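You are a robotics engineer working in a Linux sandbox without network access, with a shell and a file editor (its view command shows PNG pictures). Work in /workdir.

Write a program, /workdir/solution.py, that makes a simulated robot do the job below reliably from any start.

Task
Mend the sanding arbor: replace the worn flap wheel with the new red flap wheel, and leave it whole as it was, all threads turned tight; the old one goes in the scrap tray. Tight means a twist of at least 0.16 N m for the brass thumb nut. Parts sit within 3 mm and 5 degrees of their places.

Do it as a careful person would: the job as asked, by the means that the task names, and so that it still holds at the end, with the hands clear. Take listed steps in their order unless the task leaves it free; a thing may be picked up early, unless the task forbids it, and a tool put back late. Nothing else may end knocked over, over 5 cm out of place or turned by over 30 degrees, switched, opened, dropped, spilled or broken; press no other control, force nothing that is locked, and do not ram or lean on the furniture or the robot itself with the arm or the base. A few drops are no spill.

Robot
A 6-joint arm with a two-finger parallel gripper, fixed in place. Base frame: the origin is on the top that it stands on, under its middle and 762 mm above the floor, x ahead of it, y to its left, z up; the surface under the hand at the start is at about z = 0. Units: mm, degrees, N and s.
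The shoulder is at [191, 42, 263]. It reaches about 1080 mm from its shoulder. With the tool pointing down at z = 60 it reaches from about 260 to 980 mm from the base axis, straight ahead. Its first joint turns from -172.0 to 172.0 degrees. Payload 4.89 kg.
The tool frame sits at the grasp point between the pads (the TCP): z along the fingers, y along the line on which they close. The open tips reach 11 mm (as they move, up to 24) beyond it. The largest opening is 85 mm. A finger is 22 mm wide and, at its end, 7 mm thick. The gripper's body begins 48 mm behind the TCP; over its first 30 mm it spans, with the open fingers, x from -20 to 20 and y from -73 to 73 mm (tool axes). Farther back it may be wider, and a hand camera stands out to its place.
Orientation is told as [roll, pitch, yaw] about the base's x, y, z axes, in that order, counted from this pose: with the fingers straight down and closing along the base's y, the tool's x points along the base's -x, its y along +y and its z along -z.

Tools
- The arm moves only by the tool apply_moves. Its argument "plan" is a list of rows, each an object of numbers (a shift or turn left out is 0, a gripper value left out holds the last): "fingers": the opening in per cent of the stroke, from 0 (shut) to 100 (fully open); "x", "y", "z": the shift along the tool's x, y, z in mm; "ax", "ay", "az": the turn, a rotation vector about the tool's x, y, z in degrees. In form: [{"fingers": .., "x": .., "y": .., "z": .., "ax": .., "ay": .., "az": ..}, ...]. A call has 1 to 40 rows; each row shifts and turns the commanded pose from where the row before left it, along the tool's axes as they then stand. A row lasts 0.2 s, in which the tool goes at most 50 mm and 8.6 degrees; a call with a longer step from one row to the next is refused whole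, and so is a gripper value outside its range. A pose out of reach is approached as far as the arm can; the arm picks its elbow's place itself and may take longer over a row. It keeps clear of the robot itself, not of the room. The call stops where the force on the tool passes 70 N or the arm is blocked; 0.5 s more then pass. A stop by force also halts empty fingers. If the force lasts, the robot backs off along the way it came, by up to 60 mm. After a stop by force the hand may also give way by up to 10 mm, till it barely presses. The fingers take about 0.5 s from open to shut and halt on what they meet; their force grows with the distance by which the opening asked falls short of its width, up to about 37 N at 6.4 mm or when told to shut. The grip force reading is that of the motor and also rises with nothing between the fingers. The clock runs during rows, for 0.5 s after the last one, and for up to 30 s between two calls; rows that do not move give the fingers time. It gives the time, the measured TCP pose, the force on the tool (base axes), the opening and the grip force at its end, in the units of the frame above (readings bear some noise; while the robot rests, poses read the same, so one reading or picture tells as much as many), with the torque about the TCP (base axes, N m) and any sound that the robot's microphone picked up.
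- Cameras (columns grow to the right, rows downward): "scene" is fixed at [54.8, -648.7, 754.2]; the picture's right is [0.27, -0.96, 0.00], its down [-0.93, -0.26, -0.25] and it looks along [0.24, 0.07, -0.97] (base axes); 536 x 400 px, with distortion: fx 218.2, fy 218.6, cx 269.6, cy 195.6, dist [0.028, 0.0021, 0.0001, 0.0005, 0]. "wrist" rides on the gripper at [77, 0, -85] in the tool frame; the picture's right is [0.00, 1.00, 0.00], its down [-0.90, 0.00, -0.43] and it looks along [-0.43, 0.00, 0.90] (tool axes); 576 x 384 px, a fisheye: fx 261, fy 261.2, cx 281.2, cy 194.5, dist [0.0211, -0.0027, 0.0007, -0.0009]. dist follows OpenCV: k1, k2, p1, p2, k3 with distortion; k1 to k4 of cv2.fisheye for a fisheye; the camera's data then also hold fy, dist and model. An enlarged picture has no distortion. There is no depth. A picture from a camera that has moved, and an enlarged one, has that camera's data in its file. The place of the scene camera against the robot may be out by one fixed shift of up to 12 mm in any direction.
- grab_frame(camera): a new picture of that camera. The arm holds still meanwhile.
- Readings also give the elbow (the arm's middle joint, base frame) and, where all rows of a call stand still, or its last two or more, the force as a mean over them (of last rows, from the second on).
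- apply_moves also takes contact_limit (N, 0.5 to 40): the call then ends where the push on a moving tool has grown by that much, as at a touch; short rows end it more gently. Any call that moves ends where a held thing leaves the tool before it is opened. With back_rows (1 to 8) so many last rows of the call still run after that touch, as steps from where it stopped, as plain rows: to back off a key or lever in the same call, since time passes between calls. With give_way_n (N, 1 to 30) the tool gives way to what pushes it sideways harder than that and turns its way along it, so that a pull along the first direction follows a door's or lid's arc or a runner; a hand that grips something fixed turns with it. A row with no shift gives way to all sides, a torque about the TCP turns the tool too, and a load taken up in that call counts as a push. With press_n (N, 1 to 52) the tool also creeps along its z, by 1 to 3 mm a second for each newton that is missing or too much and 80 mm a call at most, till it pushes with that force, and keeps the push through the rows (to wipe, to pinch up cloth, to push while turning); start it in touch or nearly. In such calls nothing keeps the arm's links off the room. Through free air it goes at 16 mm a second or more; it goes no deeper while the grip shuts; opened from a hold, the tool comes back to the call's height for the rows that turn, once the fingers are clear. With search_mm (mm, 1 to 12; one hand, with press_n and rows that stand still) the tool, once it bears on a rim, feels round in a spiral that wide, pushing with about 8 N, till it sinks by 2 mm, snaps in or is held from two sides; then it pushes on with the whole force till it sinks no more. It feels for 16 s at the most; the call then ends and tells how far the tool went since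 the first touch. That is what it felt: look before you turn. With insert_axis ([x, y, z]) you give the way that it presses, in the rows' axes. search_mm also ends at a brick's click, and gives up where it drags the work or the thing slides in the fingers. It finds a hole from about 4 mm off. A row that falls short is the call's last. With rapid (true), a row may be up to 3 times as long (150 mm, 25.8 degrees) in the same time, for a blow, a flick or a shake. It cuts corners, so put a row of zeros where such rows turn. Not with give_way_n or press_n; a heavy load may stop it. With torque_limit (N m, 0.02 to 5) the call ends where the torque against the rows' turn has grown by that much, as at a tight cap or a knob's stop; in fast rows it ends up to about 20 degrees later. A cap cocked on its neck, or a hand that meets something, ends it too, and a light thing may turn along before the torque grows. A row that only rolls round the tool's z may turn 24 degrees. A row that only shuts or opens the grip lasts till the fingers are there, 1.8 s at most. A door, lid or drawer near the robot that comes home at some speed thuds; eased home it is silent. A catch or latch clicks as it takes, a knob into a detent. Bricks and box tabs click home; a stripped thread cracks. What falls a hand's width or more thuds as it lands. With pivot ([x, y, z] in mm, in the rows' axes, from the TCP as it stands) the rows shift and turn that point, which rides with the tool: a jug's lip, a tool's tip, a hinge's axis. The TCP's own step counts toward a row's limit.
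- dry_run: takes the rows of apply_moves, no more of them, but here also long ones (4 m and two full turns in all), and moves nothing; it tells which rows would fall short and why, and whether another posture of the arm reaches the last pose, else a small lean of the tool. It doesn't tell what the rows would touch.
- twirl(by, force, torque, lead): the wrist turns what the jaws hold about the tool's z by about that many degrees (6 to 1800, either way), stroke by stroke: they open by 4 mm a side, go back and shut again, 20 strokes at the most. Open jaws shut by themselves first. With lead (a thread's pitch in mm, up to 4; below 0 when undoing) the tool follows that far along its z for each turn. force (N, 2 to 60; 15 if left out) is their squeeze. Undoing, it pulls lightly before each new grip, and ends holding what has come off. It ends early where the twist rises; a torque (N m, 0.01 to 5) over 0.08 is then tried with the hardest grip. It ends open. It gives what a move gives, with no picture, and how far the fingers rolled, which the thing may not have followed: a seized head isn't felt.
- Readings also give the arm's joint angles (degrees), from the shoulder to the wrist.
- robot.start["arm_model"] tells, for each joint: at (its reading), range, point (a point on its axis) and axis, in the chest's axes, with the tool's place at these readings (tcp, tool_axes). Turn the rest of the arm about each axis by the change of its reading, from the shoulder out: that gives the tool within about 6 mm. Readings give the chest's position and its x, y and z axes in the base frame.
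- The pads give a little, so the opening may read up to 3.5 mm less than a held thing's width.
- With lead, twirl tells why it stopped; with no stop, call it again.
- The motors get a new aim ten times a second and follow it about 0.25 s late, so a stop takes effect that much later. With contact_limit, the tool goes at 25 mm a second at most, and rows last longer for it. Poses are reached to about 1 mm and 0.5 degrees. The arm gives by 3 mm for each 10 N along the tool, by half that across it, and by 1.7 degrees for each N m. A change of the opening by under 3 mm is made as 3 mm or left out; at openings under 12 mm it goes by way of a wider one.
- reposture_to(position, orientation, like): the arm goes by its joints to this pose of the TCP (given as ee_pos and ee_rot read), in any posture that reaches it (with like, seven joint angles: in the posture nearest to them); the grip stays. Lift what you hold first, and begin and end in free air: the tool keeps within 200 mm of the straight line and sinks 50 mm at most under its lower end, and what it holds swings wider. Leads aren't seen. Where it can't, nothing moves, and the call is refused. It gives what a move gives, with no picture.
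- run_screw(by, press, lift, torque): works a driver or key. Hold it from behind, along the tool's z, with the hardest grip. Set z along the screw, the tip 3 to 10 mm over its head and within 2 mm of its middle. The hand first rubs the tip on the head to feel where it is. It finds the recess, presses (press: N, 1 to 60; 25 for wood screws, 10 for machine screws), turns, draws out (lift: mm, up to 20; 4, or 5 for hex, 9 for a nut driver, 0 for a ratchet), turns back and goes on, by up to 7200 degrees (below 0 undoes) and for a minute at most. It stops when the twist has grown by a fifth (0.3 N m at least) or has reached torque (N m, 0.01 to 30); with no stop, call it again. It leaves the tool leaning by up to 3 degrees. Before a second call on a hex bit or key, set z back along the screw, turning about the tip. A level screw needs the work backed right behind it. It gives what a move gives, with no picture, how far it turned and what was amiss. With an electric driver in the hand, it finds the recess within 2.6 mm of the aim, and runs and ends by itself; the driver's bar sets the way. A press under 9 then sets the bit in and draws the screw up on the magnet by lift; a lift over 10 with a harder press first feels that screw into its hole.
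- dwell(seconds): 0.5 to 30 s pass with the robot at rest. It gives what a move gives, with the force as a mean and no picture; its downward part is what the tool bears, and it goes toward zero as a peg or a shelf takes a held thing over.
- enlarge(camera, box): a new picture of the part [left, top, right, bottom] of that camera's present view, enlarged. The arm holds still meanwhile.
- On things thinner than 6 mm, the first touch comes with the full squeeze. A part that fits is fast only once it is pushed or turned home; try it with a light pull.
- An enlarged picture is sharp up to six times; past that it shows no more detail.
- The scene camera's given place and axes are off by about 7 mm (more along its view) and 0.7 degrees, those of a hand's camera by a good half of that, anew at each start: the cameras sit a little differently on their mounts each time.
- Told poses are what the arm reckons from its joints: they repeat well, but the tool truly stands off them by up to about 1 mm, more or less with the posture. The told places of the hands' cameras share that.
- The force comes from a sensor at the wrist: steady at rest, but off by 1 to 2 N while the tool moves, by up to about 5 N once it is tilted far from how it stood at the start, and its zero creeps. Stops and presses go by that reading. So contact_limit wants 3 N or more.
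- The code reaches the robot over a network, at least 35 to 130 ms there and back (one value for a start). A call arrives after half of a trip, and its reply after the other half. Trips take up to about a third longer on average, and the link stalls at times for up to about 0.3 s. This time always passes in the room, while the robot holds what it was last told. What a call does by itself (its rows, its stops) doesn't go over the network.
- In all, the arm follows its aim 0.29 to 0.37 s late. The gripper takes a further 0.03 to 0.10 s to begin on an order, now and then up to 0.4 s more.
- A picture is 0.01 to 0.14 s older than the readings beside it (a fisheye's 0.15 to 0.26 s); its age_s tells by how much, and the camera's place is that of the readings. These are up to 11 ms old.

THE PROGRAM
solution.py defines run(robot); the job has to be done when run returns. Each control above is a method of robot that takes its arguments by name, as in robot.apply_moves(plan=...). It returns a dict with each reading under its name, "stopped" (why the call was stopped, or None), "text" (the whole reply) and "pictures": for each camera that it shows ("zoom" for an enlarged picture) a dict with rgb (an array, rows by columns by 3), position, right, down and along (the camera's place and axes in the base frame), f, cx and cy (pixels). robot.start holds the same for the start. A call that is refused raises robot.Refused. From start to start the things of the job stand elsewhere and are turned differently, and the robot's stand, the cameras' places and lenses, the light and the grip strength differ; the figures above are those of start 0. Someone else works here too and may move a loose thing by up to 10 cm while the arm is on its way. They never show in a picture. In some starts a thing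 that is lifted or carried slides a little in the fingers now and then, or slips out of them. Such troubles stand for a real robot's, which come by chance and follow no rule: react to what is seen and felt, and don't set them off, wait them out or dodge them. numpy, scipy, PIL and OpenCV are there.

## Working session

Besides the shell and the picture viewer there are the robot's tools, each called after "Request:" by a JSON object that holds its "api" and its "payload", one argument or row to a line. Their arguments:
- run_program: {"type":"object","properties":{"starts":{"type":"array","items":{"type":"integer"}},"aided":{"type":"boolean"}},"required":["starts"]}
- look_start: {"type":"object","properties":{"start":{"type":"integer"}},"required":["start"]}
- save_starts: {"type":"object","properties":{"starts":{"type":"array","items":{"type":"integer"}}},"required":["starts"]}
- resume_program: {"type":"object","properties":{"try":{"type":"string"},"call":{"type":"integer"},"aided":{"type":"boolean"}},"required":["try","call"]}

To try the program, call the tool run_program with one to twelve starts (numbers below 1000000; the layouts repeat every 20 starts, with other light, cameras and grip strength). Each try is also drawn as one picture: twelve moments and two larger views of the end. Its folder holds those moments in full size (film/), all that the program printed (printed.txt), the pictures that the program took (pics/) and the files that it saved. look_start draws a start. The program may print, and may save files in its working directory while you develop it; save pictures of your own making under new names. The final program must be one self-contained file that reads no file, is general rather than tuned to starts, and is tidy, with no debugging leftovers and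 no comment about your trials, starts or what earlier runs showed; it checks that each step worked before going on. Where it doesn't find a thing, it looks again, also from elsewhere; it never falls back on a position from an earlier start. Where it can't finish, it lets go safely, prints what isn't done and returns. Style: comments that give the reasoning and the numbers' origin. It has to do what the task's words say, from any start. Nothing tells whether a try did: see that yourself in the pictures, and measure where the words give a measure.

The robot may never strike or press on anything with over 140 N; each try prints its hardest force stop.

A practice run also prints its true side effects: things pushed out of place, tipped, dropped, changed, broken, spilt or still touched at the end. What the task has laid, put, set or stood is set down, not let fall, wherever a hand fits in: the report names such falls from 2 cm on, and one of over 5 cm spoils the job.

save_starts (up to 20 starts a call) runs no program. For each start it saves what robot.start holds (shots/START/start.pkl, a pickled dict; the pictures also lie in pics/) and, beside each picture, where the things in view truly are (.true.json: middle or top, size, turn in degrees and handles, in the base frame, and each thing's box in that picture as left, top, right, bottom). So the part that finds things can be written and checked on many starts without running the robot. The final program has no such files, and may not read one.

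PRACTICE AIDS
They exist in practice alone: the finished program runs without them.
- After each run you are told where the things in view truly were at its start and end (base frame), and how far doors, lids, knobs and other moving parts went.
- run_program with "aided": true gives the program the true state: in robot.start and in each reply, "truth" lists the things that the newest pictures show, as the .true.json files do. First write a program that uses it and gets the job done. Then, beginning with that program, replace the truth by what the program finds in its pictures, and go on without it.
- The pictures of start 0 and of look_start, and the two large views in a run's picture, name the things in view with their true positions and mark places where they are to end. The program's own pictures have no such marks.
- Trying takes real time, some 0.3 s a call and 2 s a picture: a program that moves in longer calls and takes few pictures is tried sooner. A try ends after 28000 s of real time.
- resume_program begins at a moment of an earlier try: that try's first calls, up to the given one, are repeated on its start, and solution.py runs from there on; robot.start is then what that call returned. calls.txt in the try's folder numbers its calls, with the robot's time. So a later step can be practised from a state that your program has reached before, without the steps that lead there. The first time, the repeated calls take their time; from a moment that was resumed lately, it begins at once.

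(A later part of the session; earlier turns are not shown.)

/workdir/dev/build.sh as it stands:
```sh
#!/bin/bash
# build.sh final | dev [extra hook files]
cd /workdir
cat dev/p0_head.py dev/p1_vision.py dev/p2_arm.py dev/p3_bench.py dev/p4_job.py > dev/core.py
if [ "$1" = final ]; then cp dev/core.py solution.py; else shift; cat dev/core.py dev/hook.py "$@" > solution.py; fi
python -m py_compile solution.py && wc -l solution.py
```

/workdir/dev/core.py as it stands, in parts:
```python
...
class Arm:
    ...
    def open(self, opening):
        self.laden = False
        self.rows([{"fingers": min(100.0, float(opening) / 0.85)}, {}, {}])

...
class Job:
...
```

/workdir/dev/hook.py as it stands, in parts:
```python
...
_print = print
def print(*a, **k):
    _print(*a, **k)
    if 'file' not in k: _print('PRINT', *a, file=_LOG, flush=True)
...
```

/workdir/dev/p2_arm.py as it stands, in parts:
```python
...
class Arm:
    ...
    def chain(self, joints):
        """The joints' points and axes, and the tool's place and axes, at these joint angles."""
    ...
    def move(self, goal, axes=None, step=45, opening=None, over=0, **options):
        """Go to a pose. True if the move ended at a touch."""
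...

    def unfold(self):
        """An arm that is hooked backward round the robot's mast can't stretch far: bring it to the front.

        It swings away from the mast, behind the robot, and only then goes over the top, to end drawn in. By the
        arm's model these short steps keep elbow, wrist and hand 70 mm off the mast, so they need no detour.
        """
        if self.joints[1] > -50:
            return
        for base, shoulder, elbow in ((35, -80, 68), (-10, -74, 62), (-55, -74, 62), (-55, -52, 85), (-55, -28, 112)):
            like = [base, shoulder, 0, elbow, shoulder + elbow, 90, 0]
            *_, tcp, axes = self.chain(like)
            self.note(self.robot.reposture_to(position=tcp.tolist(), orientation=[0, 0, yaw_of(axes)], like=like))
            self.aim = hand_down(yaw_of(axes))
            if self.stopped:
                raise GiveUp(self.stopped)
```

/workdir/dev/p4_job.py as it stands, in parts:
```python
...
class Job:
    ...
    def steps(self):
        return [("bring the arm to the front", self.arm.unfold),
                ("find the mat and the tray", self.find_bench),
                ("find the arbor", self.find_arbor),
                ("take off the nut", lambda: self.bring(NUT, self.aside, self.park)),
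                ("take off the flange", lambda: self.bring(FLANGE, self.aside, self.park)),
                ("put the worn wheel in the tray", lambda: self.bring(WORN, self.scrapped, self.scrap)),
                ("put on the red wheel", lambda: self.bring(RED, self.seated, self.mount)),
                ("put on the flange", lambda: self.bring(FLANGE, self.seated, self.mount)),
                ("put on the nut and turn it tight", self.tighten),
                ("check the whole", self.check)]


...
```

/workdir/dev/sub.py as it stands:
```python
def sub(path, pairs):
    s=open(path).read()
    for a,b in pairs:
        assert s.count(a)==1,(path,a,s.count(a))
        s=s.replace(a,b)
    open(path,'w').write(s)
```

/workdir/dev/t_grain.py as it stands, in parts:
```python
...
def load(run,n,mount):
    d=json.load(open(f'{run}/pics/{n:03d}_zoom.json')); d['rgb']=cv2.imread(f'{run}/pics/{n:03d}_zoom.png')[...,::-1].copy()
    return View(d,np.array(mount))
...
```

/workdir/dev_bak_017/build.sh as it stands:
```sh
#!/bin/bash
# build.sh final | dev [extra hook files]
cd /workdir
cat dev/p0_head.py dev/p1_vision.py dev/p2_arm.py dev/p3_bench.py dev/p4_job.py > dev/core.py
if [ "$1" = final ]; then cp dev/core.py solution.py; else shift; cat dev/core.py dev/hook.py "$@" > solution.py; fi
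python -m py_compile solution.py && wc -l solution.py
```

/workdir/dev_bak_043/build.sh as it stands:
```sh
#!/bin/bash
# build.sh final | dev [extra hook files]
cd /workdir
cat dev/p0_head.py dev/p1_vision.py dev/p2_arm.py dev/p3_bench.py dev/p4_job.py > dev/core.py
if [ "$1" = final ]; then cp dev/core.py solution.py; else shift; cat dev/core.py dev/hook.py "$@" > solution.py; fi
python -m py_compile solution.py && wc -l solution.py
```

Request:
{"api": "save_starts", "payload": {
  "starts": [410,411,412,413,414,415,416,417,419,420,421,422,423,424,425,426,427,428,429,432]
}}

```text
shots/410: start.pkl, pics/000_scene.true.json, pics/000_wrist.true.json
shots/411: start.pkl, pics/000_scene.true.json, pics/000_wrist.true.json
shots/412: start.pkl, pics/000_scene.true.json, pics/000_wrist.true.json
shots/413: start.pkl, pics/000_scene.true.json, pics/000_wrist.true.json
shots/414: start.pkl, pics/000_scene.true.json, pics/000_wrist.true.json
shots/415: start.pkl, pics/000_scene.true.json, pics/000_wrist.true.json
shots/416: start.pkl, pics/000_scene.true.json, pics/000_wrist.true.json
shots/417: start.pkl, pics/000_scene.true.json, pics/000_wrist.true.json
shots/419: start.pkl, pics/000_scene.true.json, pics/000_wrist.true.json
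shots/420: start.pkl, pics/000_scene.true.json, pics/000_wrist.true.json
shots/421: start.pkl, pics/000_scene.true.json, pics/000_wrist.true.json
shots/422: start.pkl, pics/000_scene.true.json, pics/000_wrist.true.json
shots/423: start.pkl, pics/000_scene.true.json, pics/000_wrist.true.json
shots/424: start.pkl, pics/000_scene.true.json, pics/000_wrist.true.json
shots/425: start.pkl, pics/000_scene.true.json, pics/000_wrist.true.json
shots/426: start.pkl, pics/000_scene.true.json, pics/000_wrist.true.json
shots/427: start.pkl, pics/000_scene.true.json, pics/000_wrist.true.json
shots/428: start.pkl, pics/000_scene.true.json, pics/000_wrist.true.json
shots/429: start.pkl, pics/000_scene.true.json, pics/000_wrist.true.json
shots/432: start.pkl, pics/000_scene.true.json, pics/000_wrist.true.json
```

```bash
cd /workdir && python - <<'E'
import pickle,os
for n in sorted(int(n) for n in os.listdir('shots')):
    if n>=410:
        s=pickle.load(open(f'shots/{n}/start.pkl','rb')); print(n, s['joint angles'], s['ee_pos'], 'FOLDED'*(s['joint angles'][1]<-50))
E
```

```text
410 [-114.8, 42.3, 0.0, 44.5, 86.8, 90.0, -114.8] [-144.4, -762.1, 356.5] 
411 [-114.5, 43.2, 0.0, 56.1, 99.4, 90.0, -114.5] [-141.1, -763.4, 267.3] 
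412 [-116.5, 42.8, 0.0, 42.4, 85.3, 89.9, -116.5] [-167.8, -757.9, 365.1] 
413 [-75.1, -10.4, 0.0, 118.2, 107.8, 90.0, -75.1] [291.4, -348.6, 319.1] 
414 [-87.9, 17.5, 0.0, 84.0, 101.5, 90.0, -87.9] [216.5, -606.4, 348.3] 
415 [-108.7, 14.7, 0.0, 90.0, 104.7, 90.0, -108.7] [-1.0, -598.7, 332.8] 
416 [80.2, -91.4, 0.0, 81.7, -9.7, 90.1, 80.2] [-138.3, -362.6, 397.0] FOLDED
417 [-87.5, -5.8, 0.0, 112.1, 106.3, 90.0, -87.5] [213.1, -426.6, 333.8] 
419 [-48.5, 3.7, 0.0, 96.7, 100.4, 90.0, -48.5] [500.1, -295.3, 374.8] 
420 [-118.1, 43.1, 0.0, 42.5, 85.6, 90.0, -118.1] [-189.5, -752.2, 361.3] 
421 [-113.5, 42.0, 0.0, 46.0, 88.1, 90.0, -113.5] [-127.3, -765.5, 350.2] 
422 [-53.6, 1.2, 0.0, 98.8, 100.0, 90.0, -53.6] [461.9, -318.8, 378.0] 
423 [-119.1, 43.9, 0.0, 54.8, 98.9, 90.0, -119.1] [-204.0, -749.0, 267.7] 
424 [-55.7, 3.3, 0.0, 105.6, 108.8, 90.0, -55.6] [450.0, -333.2, 318.5] 
425 [-102.5, -8.2, 0.0, 112.0, 103.9, 90.0, -102.5] [100.1, -439.3, 348.5] 
426 [-65.2, 10.9, 0.0, 96.7, 107.6, 90.0, -65.2] [414.1, -446.5, 319.3] 
427 [75.6, -91.2, 0.0, 80.8, -10.4, 90.0, 75.7] [-168.2, -349.7, 398.0] FOLDED
428 [-112.5, 41.9, 0.0, 51.8, 93.8, 90.0, -112.4] [-112.5, -767.7, 312.0] 
429 [83.0, -91.4, 0.0, 82.1, -9.3, 90.0, 83.0] [-120.4, -369.2, 397.1] FOLDED
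432 [-113.5, 42.0, 0.0, 47.4, 89.3, 90.0, -113.5] [-126.1, -765.2, 340.9] 
```

```bash
cd /workdir && cat > dev/h_unf.py <<'E'

_steps = Job.steps
Job.steps = lambda s: _steps(s)[:2]
_run2 = run
def run(robot):
    _run2(robot)
    _print(''.join(l[:150] + '\n' for l in open('log.txt') if 'PRINT' not in l), _S['job'].arm.joints)
E
dev/build.sh dev dev/h_unf.py
```

```text
1617 solution.py
```

Request:
{"api": "run_program", "payload": {
  "starts": [420,423,412,411,428],
  "aided": true
}}

```text
start 420: the program ran to its end; ended at 3 s after 3 calls; force stops 0; side effects: none; picture: runs/048_start420/film.png
truly, at the start (base frame, mm): red flap wheel middle [235.0, -500.0, 27.0], turned 171.0 degrees; clamping flange middle [145.0, -720.0, 111.0], turned -90.0 degrees; brass thumb nut middle [145.0, -720.0, 125.0], turned -90.0 degrees; worn flap wheel middle [145.0, -720.0, 89.0], turned -90.0 degrees; scrap tray top [145.0, -925.0, 16.0], turned -90.0 degrees
truly, at the end (base frame, mm): red flap wheel middle [235.0, -500.0, 27.0], turned 171.0 degrees; clamping flange middle [145.0, -720.0, 111.0], turned -90.0 degrees; brass thumb nut middle [145.0, -720.0, 125.0], turned -90.0 degrees; worn flap wheel middle [145.0, -720.0, 89.0], turned -90.0 degrees; scrap tray top [145.0, -925.0, 16.0], turned -90.0 degrees; arbor holder middle [145.0, -720.0, 69.0], turned -90.0 degrees; flap wheel board middle [200.0, -720.0, 15.0], turned -90.0 degrees; blue flap wheel middle [100.0, -530.0, 27.0], turned -90.0 degrees; flap wheel leaflet middle [444.0, -703.0, 143.0], turned -91.0 degrees; scrap tray middle [145.0, -925.0, 30.0], turned -90.0 degrees
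The arbor has the red wheel, its nut is tight, and the worn wheel lies in the tray.
2 2.8 apply survey<surveys [144.9 -714.3 330.9] [0.0 0.0 0.0] F [0.3 0.0 0.2] Mz 0.0 w 85.1     

 [-94.  31.   0.  67.  98.  90. -94.]

start 423: the program ran to its end; ended at 3 s after 6 calls; force stops 0; side effects: none; picture: runs/048_start423/film.png
truly, at the start (base frame, mm): red flap wheel middle [298.0, -518.0, 27.0], turned -30.0 degrees; clamping flange middle [195.0, -670.0, 111.0], turned -90.0 degrees; brass thumb nut middle [195.0, -670.0, 125.0], turned -90.0 degrees; worn flap wheel middle [195.0, -670.0, 89.0], turned -90.0 degrees; scrap tray top [195.0, -875.0, 16.0], turned -90.0 degrees
truly, at the end (base frame, mm): red flap wheel middle [298.0, -518.0, 27.0], turned -30.0 degrees; clamping flange middle [195.0, -670.0, 111.0], turned -90.0 degrees; brass thumb nut middle [195.0, -670.0, 125.0], turned -90.0 degrees; worn flap wheel middle [195.0, -670.0, 89.0], turned -90.0 degrees; scrap tray top [195.0, -875.0, 16.0], turned -90.0 degrees; scrap tray middle [195.0, -875.0, 30.0], turned -90.0 degrees; arbor holder middle [195.0, -670.0, 69.0], turned -90.0 degrees; flap wheel board middle [250.0, -670.0, 15.0], turned -90.0 degrees; flap wheel leaflet middle [493.0, -686.0, 143.0], turned -90.0 degrees
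The arbor has the red wheel, its nut is tight, and the worn wheel lies in the tray.
5 3.2 apply survey<surveys [145.7 -814.4 330.0] [-0.1 0.1 0.0] F [1.0 0.1 -0.1] Mz 0.0 w 85.1     

 [-93.4  48.1   0.   38.2  86.4  90.1 -93.4]

start 412: the program ran to its end; ended at 3 s after 3 calls; force stops 0; side effects: none; picture: runs/048_start412/film.png
truly, at the start (base frame, mm): red flap wheel middle [3.0, -732.0, 27.0], turned 8.0 degrees; clamping flange middle [95.0, -720.0, 111.0], turned -90.0 degrees; brass thumb nut middle [95.0, -720.0, 125.0], turned -90.0 degrees; worn flap wheel middle [95.0, -720.0, 89.0], turned -90.0 degrees; scrap tray top [95.0, -925.0, 16.0], turned -90.0 degrees; arbor holder middle [95.0, -720.0, 69.0], turned -90.0 degrees
truly, at the end (base frame, mm): red flap wheel middle [3.0, -732.0, 27.0], turned 8.0 degrees; clamping flange middle [95.0, -720.0, 111.0], turned -90.0 degrees; brass thumb nut middle [95.0, -720.0, 125.0], turned -90.0 degrees; worn flap wheel middle [95.0, -720.0, 89.0], turned -90.0 degrees; scrap tray top [95.0, -925.0, 16.0], turned -90.0 degrees; arbor holder middle [95.0, -720.0, 69.0], turned -90.0 degrees; flap wheel board middle [150.0, -720.0, 15.0], turned -90.0 degrees; flap wheel leaflet middle [389.0, -720.0, 143.0], turned -90.0 degrees; blue flap wheel middle [50.0, -530.0, 27.0], turned -90.0 degrees; scrap tray middle [95.0, -925.0, 30.0], turned -90.0 degrees; plywood strip middle [451.0, -779.0, 576.0], turned -92.0 degrees
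The arbor has the red wheel, its nut is tight, and the worn wheel lies in the tray.
2 2.7 apply survey<surveys [105.4 -725.2 329.8] [-0.1 -0.1 0.0] F [0.5 0.6 0.0] Mz -0.01 w 85.2     

 [-97.1  32.    0.   65.6  97.7  89.9 -97. ]

start 411: the program ran to its end; ended at 3 s after 3 calls; force stops 0; side effects: none; picture: runs/048_start411/film.png
truly, at the start (base frame, mm): red flap wheel middle [267.0, -392.0, 27.0], turned -53.0 degrees; clamping flange middle [245.0, -670.0, 111.0], turned -90.0 degrees; brass thumb nut middle [245.0, -670.0, 125.0], turned -90.0 degrees; worn flap wheel middle [245.0, -670.0, 89.0], turned -90.0 degrees; scrap tray top [245.0, -875.0, 16.0], turned -90.0 degrees
truly, at the end (base frame, mm): red flap wheel middle [267.0, -392.0, 27.0], turned -53.0 degrees; clamping flange middle [245.0, -670.0, 111.0], turned -90.0 degrees; brass thumb nut middle [245.0, -670.0, 125.0], turned -90.0 degrees; worn flap wheel middle [245.0, -670.0, 89.0], turned -90.0 degrees; scrap tray top [245.0, -875.0, 16.0], turned -90.0 degrees; arbor holder middle [245.0, -670.0, 69.0], turned -90.0 degrees; flap wheel board middle [300.0, -670.0, 15.0], turned -90.0 degrees; blue flap wheel middle [200.0, -480.0, 27.0], turned -90.0 degrees; flap wheel leaflet middle [539.0, -670.0, 143.0], turned -90.0 degrees; scrap tray middle [245.0, -875.0, 30.0], turned -90.0 degrees
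The arbor has the red wheel, its nut is tight, and the worn wheel lies in the tray.
2 3.2 apply survey<surveys [244.9 -655.3 329.5] [0.0 0.0 0.0] F [0.1 0.3 0.1] Mz -0.01 w 85.2     

 [-85.6  25.5   0.   75.5 101.1  90.  -85.5]

start 428: the program ran to its end; ended at 3 s after 3 calls; force stops 0; side effects: none; picture: runs/048_start428/film.png
truly, at the start (base frame, mm): red flap wheel middle [301.0, -408.0, 27.0], turned 95.0 degrees; clamping flange middle [195.0, -570.0, 111.0], turned -90.0 degrees; brass thumb nut middle [195.0, -570.0, 125.0], turned -90.0 degrees; worn flap wheel middle [195.0, -570.0, 89.0], turned -90.0 degrees; scrap tray top [195.0, -775.0, 16.0], turned -90.0 degrees; scrap tray middle [195.0, -775.0, 30.0], turned -90.0 degrees
truly, at the end (base frame, mm): red flap wheel middle [301.0, -408.0, 27.0], turned 95.0 degrees; clamping flange middle [195.0, -570.0, 111.0], turned -90.0 degrees; brass thumb nut middle [195.0, -570.0, 125.0], turned -90.0 degrees; worn flap wheel middle [195.0, -570.0, 89.0], turned -90.0 degrees; scrap tray top [195.0, -775.0, 16.0], turned -90.0 degrees; arbor holder middle [195.0, -570.0, 69.0], turned -90.0 degrees; flap wheel board middle [250.0, -570.0, 15.0], turned -90.0 degrees; blue flap wheel middle [150.0, -380.0, 27.0], turned -90.0 degrees; flap wheel leaflet middle [489.0, -570.0, 143.0], turned -90.0 degrees; scrap tray middle [195.0, -775.0, 30.0], turned -90.0 degrees
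The arbor has the red wheel, its nut is tight, and the worn wheel lies in the tray.
2 3.0 apply survey<surveys [195.2 -575.2 329.7] [-0.1 0.0 0.0] F [-0.1 -0.6 0.4] Mz 0.0 w 85.3     

 [-89.9  13.2   0.   92.3 105.6  90.  -89.8]
```

```bash
cd /workdir && python - <<'E'
import sys; sys.path.insert(0,'dev')
from sub import sub
sub('dev/p2_arm.py',[('''    def unfold(self):
        """An arm that is hooked backward round the robot's mast can't stretch far: bring it to the front.
''','''    def leave_mast(self):
        """The robot's own mast, behind it to the right, bars the straight way to the bench from some postures."""
        if self.joints[1] < -50:
            self.unfold()
        # An elbow that is stretched past the mast gets clear of it on an arc round the first joint.
        with contextlib.suppress(Setback):
            for base in np.arange(self.joints[0] + 8, -96, 8):
                *_, tcp, axes = self.chain(np.r_[base, self.joints[1:]])
                self.move(tcp, axes)

    def unfold(self):
        """An arm that is hooked backward round the mast can't stretch far: bring it to the front.
'''),
('''        if self.joints[1] > -50:
            return
        for base, shoulder''','''        for base, shoulder''')])
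sub('dev/p4_job.py',[('("bring the arm to the front", self.arm.unfold)','("get the arm clear of the mast", self.arm.leave_mast)')])
E
dev/build.sh dev dev/h_unf.py
```

```text
1625 solution.py
```

Request:
{"api": "save_starts", "payload": {
  "starts": [448,456,468,476,488,496,508,516,528,536,548,556,568,576,588,596,441,461,481,501]
}}

```text
shots/448: start.pkl, pics/000_scene.true.json, pics/000_wrist.true.json
shots/456: start.pkl, pics/000_scene.true.json, pics/000_wrist.true.json
shots/468: start.pkl, pics/000_scene.true.json, pics/000_wrist.true.json
shots/476: start.pkl, pics/000_scene.true.json, pics/000_wrist.true.json
shots/488: start.pkl, pics/000_scene.true.json, pics/000_wrist.true.json
shots/496: start.pkl, pics/000_scene.true.json, pics/000_wrist.true.json
shots/508: start.pkl, pics/000_scene.true.json, pics/000_wrist.true.json
shots/516: start.pkl, pics/000_scene.true.json, pics/000_wrist.true.json
shots/528: start.pkl, pics/000_scene.true.json, pics/000_wrist.true.json
shots/536: start.pkl, pics/000_scene.true.json, pics/000_wrist.true.json
shots/548: start.pkl, pics/000_scene.true.json, pics/000_wrist.true.json
shots/556: start.pkl, pics/000_scene.true.json, pics/000_wrist.true.json
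shots/568: start.pkl, pics/000_scene.true.json, pics/000_wrist.true.json
shots/576: start.pkl, pics/000_scene.true.json, pics/000_wrist.true.json
shots/588: start.pkl, pics/000_scene.true.json, pics/000_wrist.true.json
shots/596: start.pkl, pics/000_scene.true.json, pics/000_wrist.true.json
shots/441: start.pkl, pics/000_scene.true.json, pics/000_wrist.true.json
shots/461: start.pkl, pics/000_scene.true.json, pics/000_wrist.true.json
shots/481: start.pkl, pics/000_scene.true.json, pics/000_wrist.true.json
shots/501: start.pkl, pics/000_scene.true.json, pics/000_wrist.true.json
```

```bash
cd /workdir && python - <<'E'
import pickle,os
rows=[]
for n in sorted(int(n) for n in os.listdir('shots')):
    s=pickle.load(open(f'shots/{n}/start.pkl','rb')); rows.append((s['joint angles'][0], n, s['joint angles'][1:4:2], s['ee_pos']))
for r in sorted(rows):
    if r[0]<-102 or r[0]>-50: print(*r)
print(len(rows))
E
```

```text
-119.8 110 [44.5, 34.7] [-213.4, -745.9, 397.2]
-119.1 423 [43.9, 54.8] [-204.0, -749.0, 267.7]
-118.1 420 [43.1, 42.5] [-189.5, -752.2, 361.3]
-117.1 11 [43.1, 52.9] [-175.9, -755.7, 290.1]
-116.6 441 [42.7, 50.7] [-169.5, -757.4, 309.9]
-116.5 412 [42.8, 42.4] [-167.8, -757.9, 365.1]
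-115.0 229 [42.8, 53.7] [-147.7, -761.7, 288.6]
-114.8 410 [42.3, 44.5] [-144.4, -762.1, 356.5]
-114.5 411 [43.2, 56.1] [-141.1, -763.4, 267.3]
-114.0 114 [12.3, 89.1] [-52.0, -579.6, 358.6]
-113.5 421 [42.0, 46.0] [-127.3, -765.5, 350.2]
-113.5 432 [42.0, 47.4] [-126.1, -765.2, 340.9]
-113.3 104 [8.5, 89.2] [-35.2, -559.3, 388.9]
-112.5 428 [41.9, 51.8] [-112.5, -767.7, 312.0]
-111.8 516 [9.6, 95.4] [-20.3, -560.4, 338.4]
-111.1 115 [10.8, 90.5] [-17.6, -573.9, 361.6]
-111.1 226 [41.6, 45.9] [-94.4, -770.0, 356.2]
-109.0 336 [7.8, 94.6] [10.4, -554.7, 358.0]
-108.7 415 [14.7, 90.0] [-1.0, -598.7, 332.8]
-107.8 10 [10.3, 99.2] [21.3, -560.0, 308.6]
-107.6 256 [2.2, 108.6] [41.5, -501.0, 306.5]
-107.4 5 [10.5, 101.2] [26.3, -556.6, 294.1]
-107.4 225 [3.0, 109.5] [43.1, -502.1, 295.1]
-106.9 116 [18.4, 88.1] [10.9, -622.8, 313.0]
-106.0 101 [10.2, 91.3] [35.0, -575.1, 361.2]
-105.8 596 [-1.6, 114.4] [66.3, -469.1, 293.9]
-105.1 576 [-1.1, 105.5] [66.9, -490.7, 347.9]
-104.0 548 [0.5, 102.9] [72.5, -503.3, 355.0]
-103.0 456 [-0.7, 111.0] [86.3, -480.8, 310.2]
-102.6 6 [12.6, 87.0] [65.0, -595.0, 370.3]
-102.5 425 [-8.2, 112.0] [100.1, -439.3, 348.5]
-102.4 12 [3.7, 101.8] [81.9, -522.2, 340.8]
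-49.5 528 [-11.2, 114.8] [420.3, -216.7, 345.6]
-48.8 496 [-7.4, 114.7] [437.5, -227.3, 325.5]
-48.5 419 [3.7, 96.7] [500.1, -295.3, 374.8]
-46.2 111 [2.2, 99.3] [503.3, -268.1, 368.1]
-45.6 476 [1.0, 101.8] [498.6, -255.9, 358.5]
-44.3 448 [1.4, 107.6] [498.1, -239.8, 318.5]
23.1 118 [10.5, 92.8] [520.9, 342.7, 348.7]
37.9 18 [-4.9, 118.0] [312.4, 365.9, 290.6]
72.5 112 [-91.1, 80.3] [-187.2, -339.7, 398.0]
73.5 100 [-91.1, 80.5] [-181.6, -343.1, 397.7]
75.6 427 [-91.2, 80.8] [-168.2, -349.7, 398.0]
75.6 501 [-91.1, 80.8] [-168.2, -349.4, 398.3]
76.3 276 [-91.2, 81.0] [-163.7, -351.6, 397.6]
77.6 216 [-91.2, 81.1] [-155.4, -355.7, 397.9]
77.8 103 [-91.3, 81.1] [-154.6, -356.0, 397.7]
79.6 109 [-91.3, 81.6] [-142.4, -360.6, 397.6]
80.2 416 [-91.4, 81.7] [-138.3, -362.6, 397.0]
81.7 62 [-91.4, 81.9] [-128.9, -366.0, 397.3]
82.0 16 [-91.4, 81.9] [-126.7, -367.0, 397.3]
83.0 429 [-91.4, 82.1] [-120.4, -369.2, 397.1]
83.4 230 [-91.5, 82.2] [-117.8, -369.6, 396.8]
83.8 107 [-91.4, 82.4] [-115.3, -370.1, 397.5]
84.0 223 [-91.5, 82.3] [-113.9, -371.0, 396.9]
100
```

Request:
{"api": "run_program", "payload": {
  "starts": [110,423,441,114,104,516],
  "aided": true
}}

```text
start 110: the program ran to its end; ended at 5 s after 5 calls; force stops 0; side effects: none; picture: runs/050_start110/film.png
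truly, at the start (base frame, mm): red flap wheel middle [225.0, -391.0, 27.0], turned -141.0 degrees; clamping flange middle [145.0, -670.0, 111.0], turned -90.0 degrees; brass thumb nut middle [145.0, -670.0, 125.0], turned -90.0 degrees; worn flap wheel middle [145.0, -670.0, 89.0], turned -90.0 degrees; scrap tray top [145.0, -875.0, 16.0], turned -90.0 degrees
truly, at the end (base frame, mm): red flap wheel middle [225.0, -391.0, 27.0], turned -141.0 degrees; clamping flange middle [145.0, -670.0, 111.0], turned -90.0 degrees; brass thumb nut middle [145.0, -670.0, 125.0], turned -90.0 degrees; worn flap wheel middle [145.0, -670.0, 89.0], turned -90.0 degrees; scrap tray top [145.0, -875.0, 16.0], turned -90.0 degrees; arbor holder middle [145.0, -670.0, 69.0], turned -90.0 degrees; flap wheel board middle [200.0, -670.0, 15.0], turned -90.0 degrees; blue flap wheel middle [100.0, -480.0, 27.0], turned -90.0 degrees; flap wheel leaflet middle [439.0, -670.0, 143.0], turned -90.0 degrees; scrap tray middle [145.0, -875.0, 30.0], turned -90.0 degrees
The arbor has the red wheel, its nut is tight, and the worn wheel lies in the tray.
1 1.6 apply leave_mast<run [-106.4 -777.3 397.8] [0.0 0.0 7.9] F [0.3 -0.1 0.3] Mz 0.0 w 85.2     

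2 3.2 apply leave_mast<run [3.3 -792.9 397.9] [0.0 0.0 16.0] F [0.5 0.1 0.2] Mz -0.01 w 85.2     

4 5.4 apply survey<surveys [144.6 -674.7 329.3] [-0.2 0.0 -0.1] F [0.7 -0.1 -0.1] Mz 0.0 w 85.2     

 [-94.2  25.3   0.   76.  101.4  90.  -94.1]

start 423: the program ran to its end; ended at 6 s after 5 calls; force stops 0; side effects: none; picture: runs/050_start423/film.png
truly, at the start (base frame, mm): red flap wheel middle [298.0, -518.0, 27.0], turned -30.0 degrees; clamping flange middle [195.0, -670.0, 111.0], turned -90.0 degrees; brass thumb nut middle [195.0, -670.0, 125.0], turned -90.0 degrees; worn flap wheel middle [195.0, -670.0, 89.0], turned -90.0 degrees; scrap tray top [195.0, -875.0, 16.0], turned -90.0 degrees
truly, at the end (base frame, mm): red flap wheel middle [298.0, -518.0, 27.0], turned -30.0 degrees; clamping flange middle [195.0, -670.0, 111.0], turned -90.0 degrees; brass thumb nut middle [195.0, -670.0, 125.0], turned -90.0 degrees; worn flap wheel middle [195.0, -670.0, 89.0], turned -90.0 degrees; scrap tray top [195.0, -875.0, 16.0], turned -90.0 degrees; arbor holder middle [195.0, -670.0, 69.0], turned -90.0 degrees; flap wheel board middle [250.0, -670.0, 15.0], turned -90.0 degrees; blue flap wheel middle [150.0, -480.0, 27.0], turned -90.0 degrees; flap wheel leaflet middle [493.0, -686.0, 143.0], turned -90.0 degrees; scrap tray middle [195.0, -875.0, 30.0], turned -90.0 degrees
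The arbor has the red wheel, its nut is tight, and the worn wheel lies in the tray.
1 1.7 apply leave_mast<run [-96.2 -778.8 268.5] [0.0 0.1 8.0] F [1.1 -0.1 0.1] Mz -0.01 w 85.1     

2 3.4 apply leave_mast<run [12.1 -792.9 268.3] [0.0 0.1 16.0] F [1.0 -0.3 -0.4] Mz 0.0 w 85.1     

4 5.9 apply survey<surveys [195.2 -664.9 329.7] [-0.1 -0.1 0.0] F [0.7 0.2 -0.3] Mz -0.01 w 85.1     

 [-89.9  25.1   0.   76.1 101.3  89.9 -90. ]

start 441: the program ran to its end; ended at 6 s after 5 calls; force stops 0; side effects: none; picture: runs/050_start441/film.png
truly, at the start (base frame, mm): red flap wheel middle [255.0, -381.0, 27.0], turned 31.0 degrees; clamping flange middle [195.0, -620.0, 111.0], turned -90.0 degrees; brass thumb nut middle [195.0, -620.0, 125.0], turned -90.0 degrees; worn flap wheel middle [195.0, -620.0, 89.0], turned -90.0 degrees; scrap tray top [195.0, -825.0, 16.0], turned -90.0 degrees
truly, at the end (base frame, mm): red flap wheel middle [255.0, -381.0, 27.0], turned 31.0 degrees; clamping flange middle [195.0, -620.0, 111.0], turned -90.0 degrees; brass thumb nut middle [195.0, -620.0, 125.0], turned -90.0 degrees; worn flap wheel middle [195.0, -620.0, 89.0], turned -90.0 degrees; scrap tray top [195.0, -825.0, 16.0], turned -90.0 degrees; arbor holder middle [195.0, -620.0, 69.0], turned -90.0 degrees; flap wheel board middle [250.0, -620.0, 15.0], turned -90.0 degrees; blue flap wheel middle [150.0, -430.0, 27.0], turned -90.0 degrees; scrap tray middle [195.0, -825.0, 30.0], turned -90.0 degrees; flap wheel leaflet middle [497.0, -627.0, 143.0], turned -91.0 degrees
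The arbor has the red wheel, its nut is tight, and the worn wheel lies in the tray.
1 1.6 apply leave_mast<run [-61.7 -780.7 310.3] [0.0 0.0 8.0] F [0.8 0.1 -0.1] Mz 0.0 w 85.1     

2 3.3 apply leave_mast<run [48.8 -790.4 309.3] [0.1 0.0 16.1] F [0.8 -0.1 -0.2] Mz 0.01 w 85.1     

4 5.4 apply survey<surveys [194.8 -624.9 329.9] [0.0 0.2 -0.2] F [0.9 0.3 -0.4] Mz 0.02 w 85.1     

 [-89.8  19.8   0.   83.6 103.4  90.2 -89.7]

start 114: the program ran to its end; ended at 5 s after 5 calls; force stops 0; side effects: none; picture: runs/050_start114/film.png
truly, at the start (base frame, mm): red flap wheel middle [210.0, -504.0, 27.0], turned -29.0 degrees; clamping flange middle [95.0, -670.0, 111.0], turned -90.0 degrees; brass thumb nut middle [95.0, -670.0, 125.0], turned -90.0 degrees; worn flap wheel middle [95.0, -670.0, 89.0], turned -90.0 degrees; scrap tray top [95.0, -875.0, 16.0], turned -90.0 degrees; blue flap wheel middle [50.0, -480.0, 27.0], turned -90.0 degrees; arbor holder middle [95.0, -670.0, 69.0], turned -90.0 degrees; flap wheel board middle [150.0, -670.0, 15.0], turned -90.0 degrees
truly, at the end (base frame, mm): red flap wheel middle [210.0, -504.0, 27.0], turned -29.0 degrees; clamping flange middle [95.0, -670.0, 111.0], turned -90.0 degrees; brass thumb nut middle [95.0, -670.0, 125.0], turned -90.0 degrees; worn flap wheel middle [95.0, -670.0, 89.0], turned -90.0 degrees; scrap tray top [95.0, -875.0, 16.0], turned -90.0 degrees; arbor holder middle [95.0, -670.0, 69.0], turned -90.0 degrees; flap wheel board middle [150.0, -670.0, 15.0], turned -90.0 degrees; blue flap wheel middle [50.0, -480.0, 27.0], turned -90.0 degrees; scrap tray middle [95.0, -875.0, 30.0], turned -90.0 degrees; flap wheel leaflet middle [395.0, -768.0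, 143.0], turned -90.0 degrees
The arbor has the red wheel, its nut is tight, and the worn wheel lies in the tray.
1 1.4 apply leave_mast<run [30.3 -589.5 358.7] [0.0 0.1 8.0] F [0.6 -0.3 0.0] Mz -0.02 w 85.2     

2 2.9 apply leave_mast<run [112.6 -588.9 358.9] [0.0 0.1 16.0] F [0.6 0.0 -0.1] Mz 0.01 w 85.2     

4 4.7 apply survey<surveys [94.8 -675.5 330.3] [0.0 -0.2 0.1] F [0.1 -0.7 -0.0] Mz 0.0 w 85.2     

 [-98.5  24.8   0.   76.4 101.2  89.8 -98.6]

start 104: the program ran to its end; ended at 5 s after 5 calls; force stops 0; side effects: none; picture: runs/050_start104/film.png
truly, at the start (base frame, mm): red flap wheel middle [316.0, -450.0, 27.0], turned 103.0 degrees; clamping flange middle [195.0, -670.0, 111.0], turned -90.0 degrees; brass thumb nut middle [195.0, -670.0, 125.0], turned -90.0 degrees; worn flap wheel middle [195.0, -670.0, 89.0], turned -90.0 degrees; scrap tray top [195.0, -875.0, 16.0], turned -90.0 degrees; blue flap wheel middle [150.0, -480.0, 27.0], turned -90.0 degrees; arbor holder middle [195.0, -670.0, 69.0], turned -90.0 degrees
truly, at the end (base frame, mm): red flap wheel middle [316.0, -450.0, 27.0], turned 103.0 degrees; clamping flange middle [195.0, -670.0, 111.0], turned -90.0 degrees; brass thumb nut middle [195.0, -670.0, 125.0], turned -90.0 degrees; worn flap wheel middle [195.0, -670.0, 89.0], turned -90.0 degrees; scrap tray top [195.0, -875.0, 16.0], turned -90.0 degrees; arbor holder middle [195.0, -670.0, 69.0], turned -90.0 degrees; flap wheel board middle [250.0, -670.0, 15.0], turned -90.0 degrees; blue flap wheel middle [150.0, -480.0, 27.0], turned -90.0 degrees; flap wheel leaflet middle [489.0, -670.0, 143.0], turned -90.0 degrees; scrap tray middle [195.0, -875.0, 30.0], turned -90.0 degrees
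The arbor has the red wheel, its nut is tight, and the worn wheel lies in the tray.
1 1.5 apply leave_mast<run [43.8 -566.6 388.7] [0.0 0.0 8.0] F [0.2 -0.3 -0.1] Mz 0.0 w 85.2     

2 3.1 apply leave_mast<run [122.8 -564.0 388.8] [0.0 0.1 15.7] F [-0.1 -0.2 0.2] Mz -0.01 w 85.2     

4 5.2 apply survey<surveys [196.1 -664.5 330.0] [-0.1 -0.1 0.2] F [0.1 -0.5 0.1] Mz 0.0 w 85.2     

 [-89.9  25.    0.   76.2 101.3  89.9 -90.1]

start 516: the program ran to its end; ended at 4 s after 4 calls; force stops 0; side effects: none; picture: runs/050_start516/film.png
truly, at the start (base frame, mm): red flap wheel middle [191.0, -467.0, 27.0], turned -156.0 degrees; clamping flange middle [195.0, -570.0, 111.0], turned -90.0 degrees; brass thumb nut middle [195.0, -570.0, 125.0], turned -90.0 degrees; worn flap wheel middle [195.0, -570.0, 89.0], turned -90.0 degrees; scrap tray top [195.0, -775.0, 16.0], turned -90.0 degrees; arbor holder middle [195.0, -570.0, 69.0], turned -90.0 degrees; blue flap wheel middle [150.0, -380.0, 27.0], turned -90.0 degrees; flap wheel board middle [250.0, -570.0, 15.0], turned -90.0 degrees; scrap tray middle [195.0, -775.0, 30.0], turned -90.0 degrees
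truly, at the end (base frame, mm): red flap wheel middle [191.0, -467.0, 27.0], turned -156.0 degrees; clamping flange middle [195.0, -570.0, 111.0], turned -90.0 degrees; brass thumb nut middle [195.0, -570.0, 125.0], turned -90.0 degrees; worn flap wheel middle [195.0, -570.0, 89.0], turned -90.0 degrees; scrap tray top [195.0, -775.0, 16.0], turned -90.0 degrees; arbor holder middle [195.0, -570.0, 69.0], turned -90.0 degrees; flap wheel board middle [250.0, -570.0, 15.0], turned -90.0 degrees; blue flap wheel middle [150.0, -380.0, 27.0], turned -90.0 degrees; flap wheel leaflet middle [489.0, -570.0, 143.0], turned -90.0 degrees; scrap tray middle [195.0, -775.0, 30.0], turned -90.0 degrees
The arbor has the red wheel, its nut is tight, and the worn wheel lies in the tray.
1 1.6 apply leave_mast<run [59.5 -565.9 338.6] [-0.1 0.1 7.9] F [0.6 -0.2 -0.1] Mz 0.0 w 85.3     

3 3.8 apply survey<surveys [195.1 -574.7 330.6] [0.1 0.1 0.1] F [0.4 -0.3 0.1] Mz -0.01 w 85.3     

 [-89.8  13.3   0.   92.1 105.2  90.1 -89.9]
```

```bash
cd /workdir && dev/build.sh final && cp solution.py solution_051.bak && awk 'length>120' solution.py | wc -l; grep -n -c "development hook" solution.py; ls runs | grep -E "start(410|413|414|415|416|417|418|419|421|427|429|432)$"
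```

```text
1551 solution.py
0
0
```

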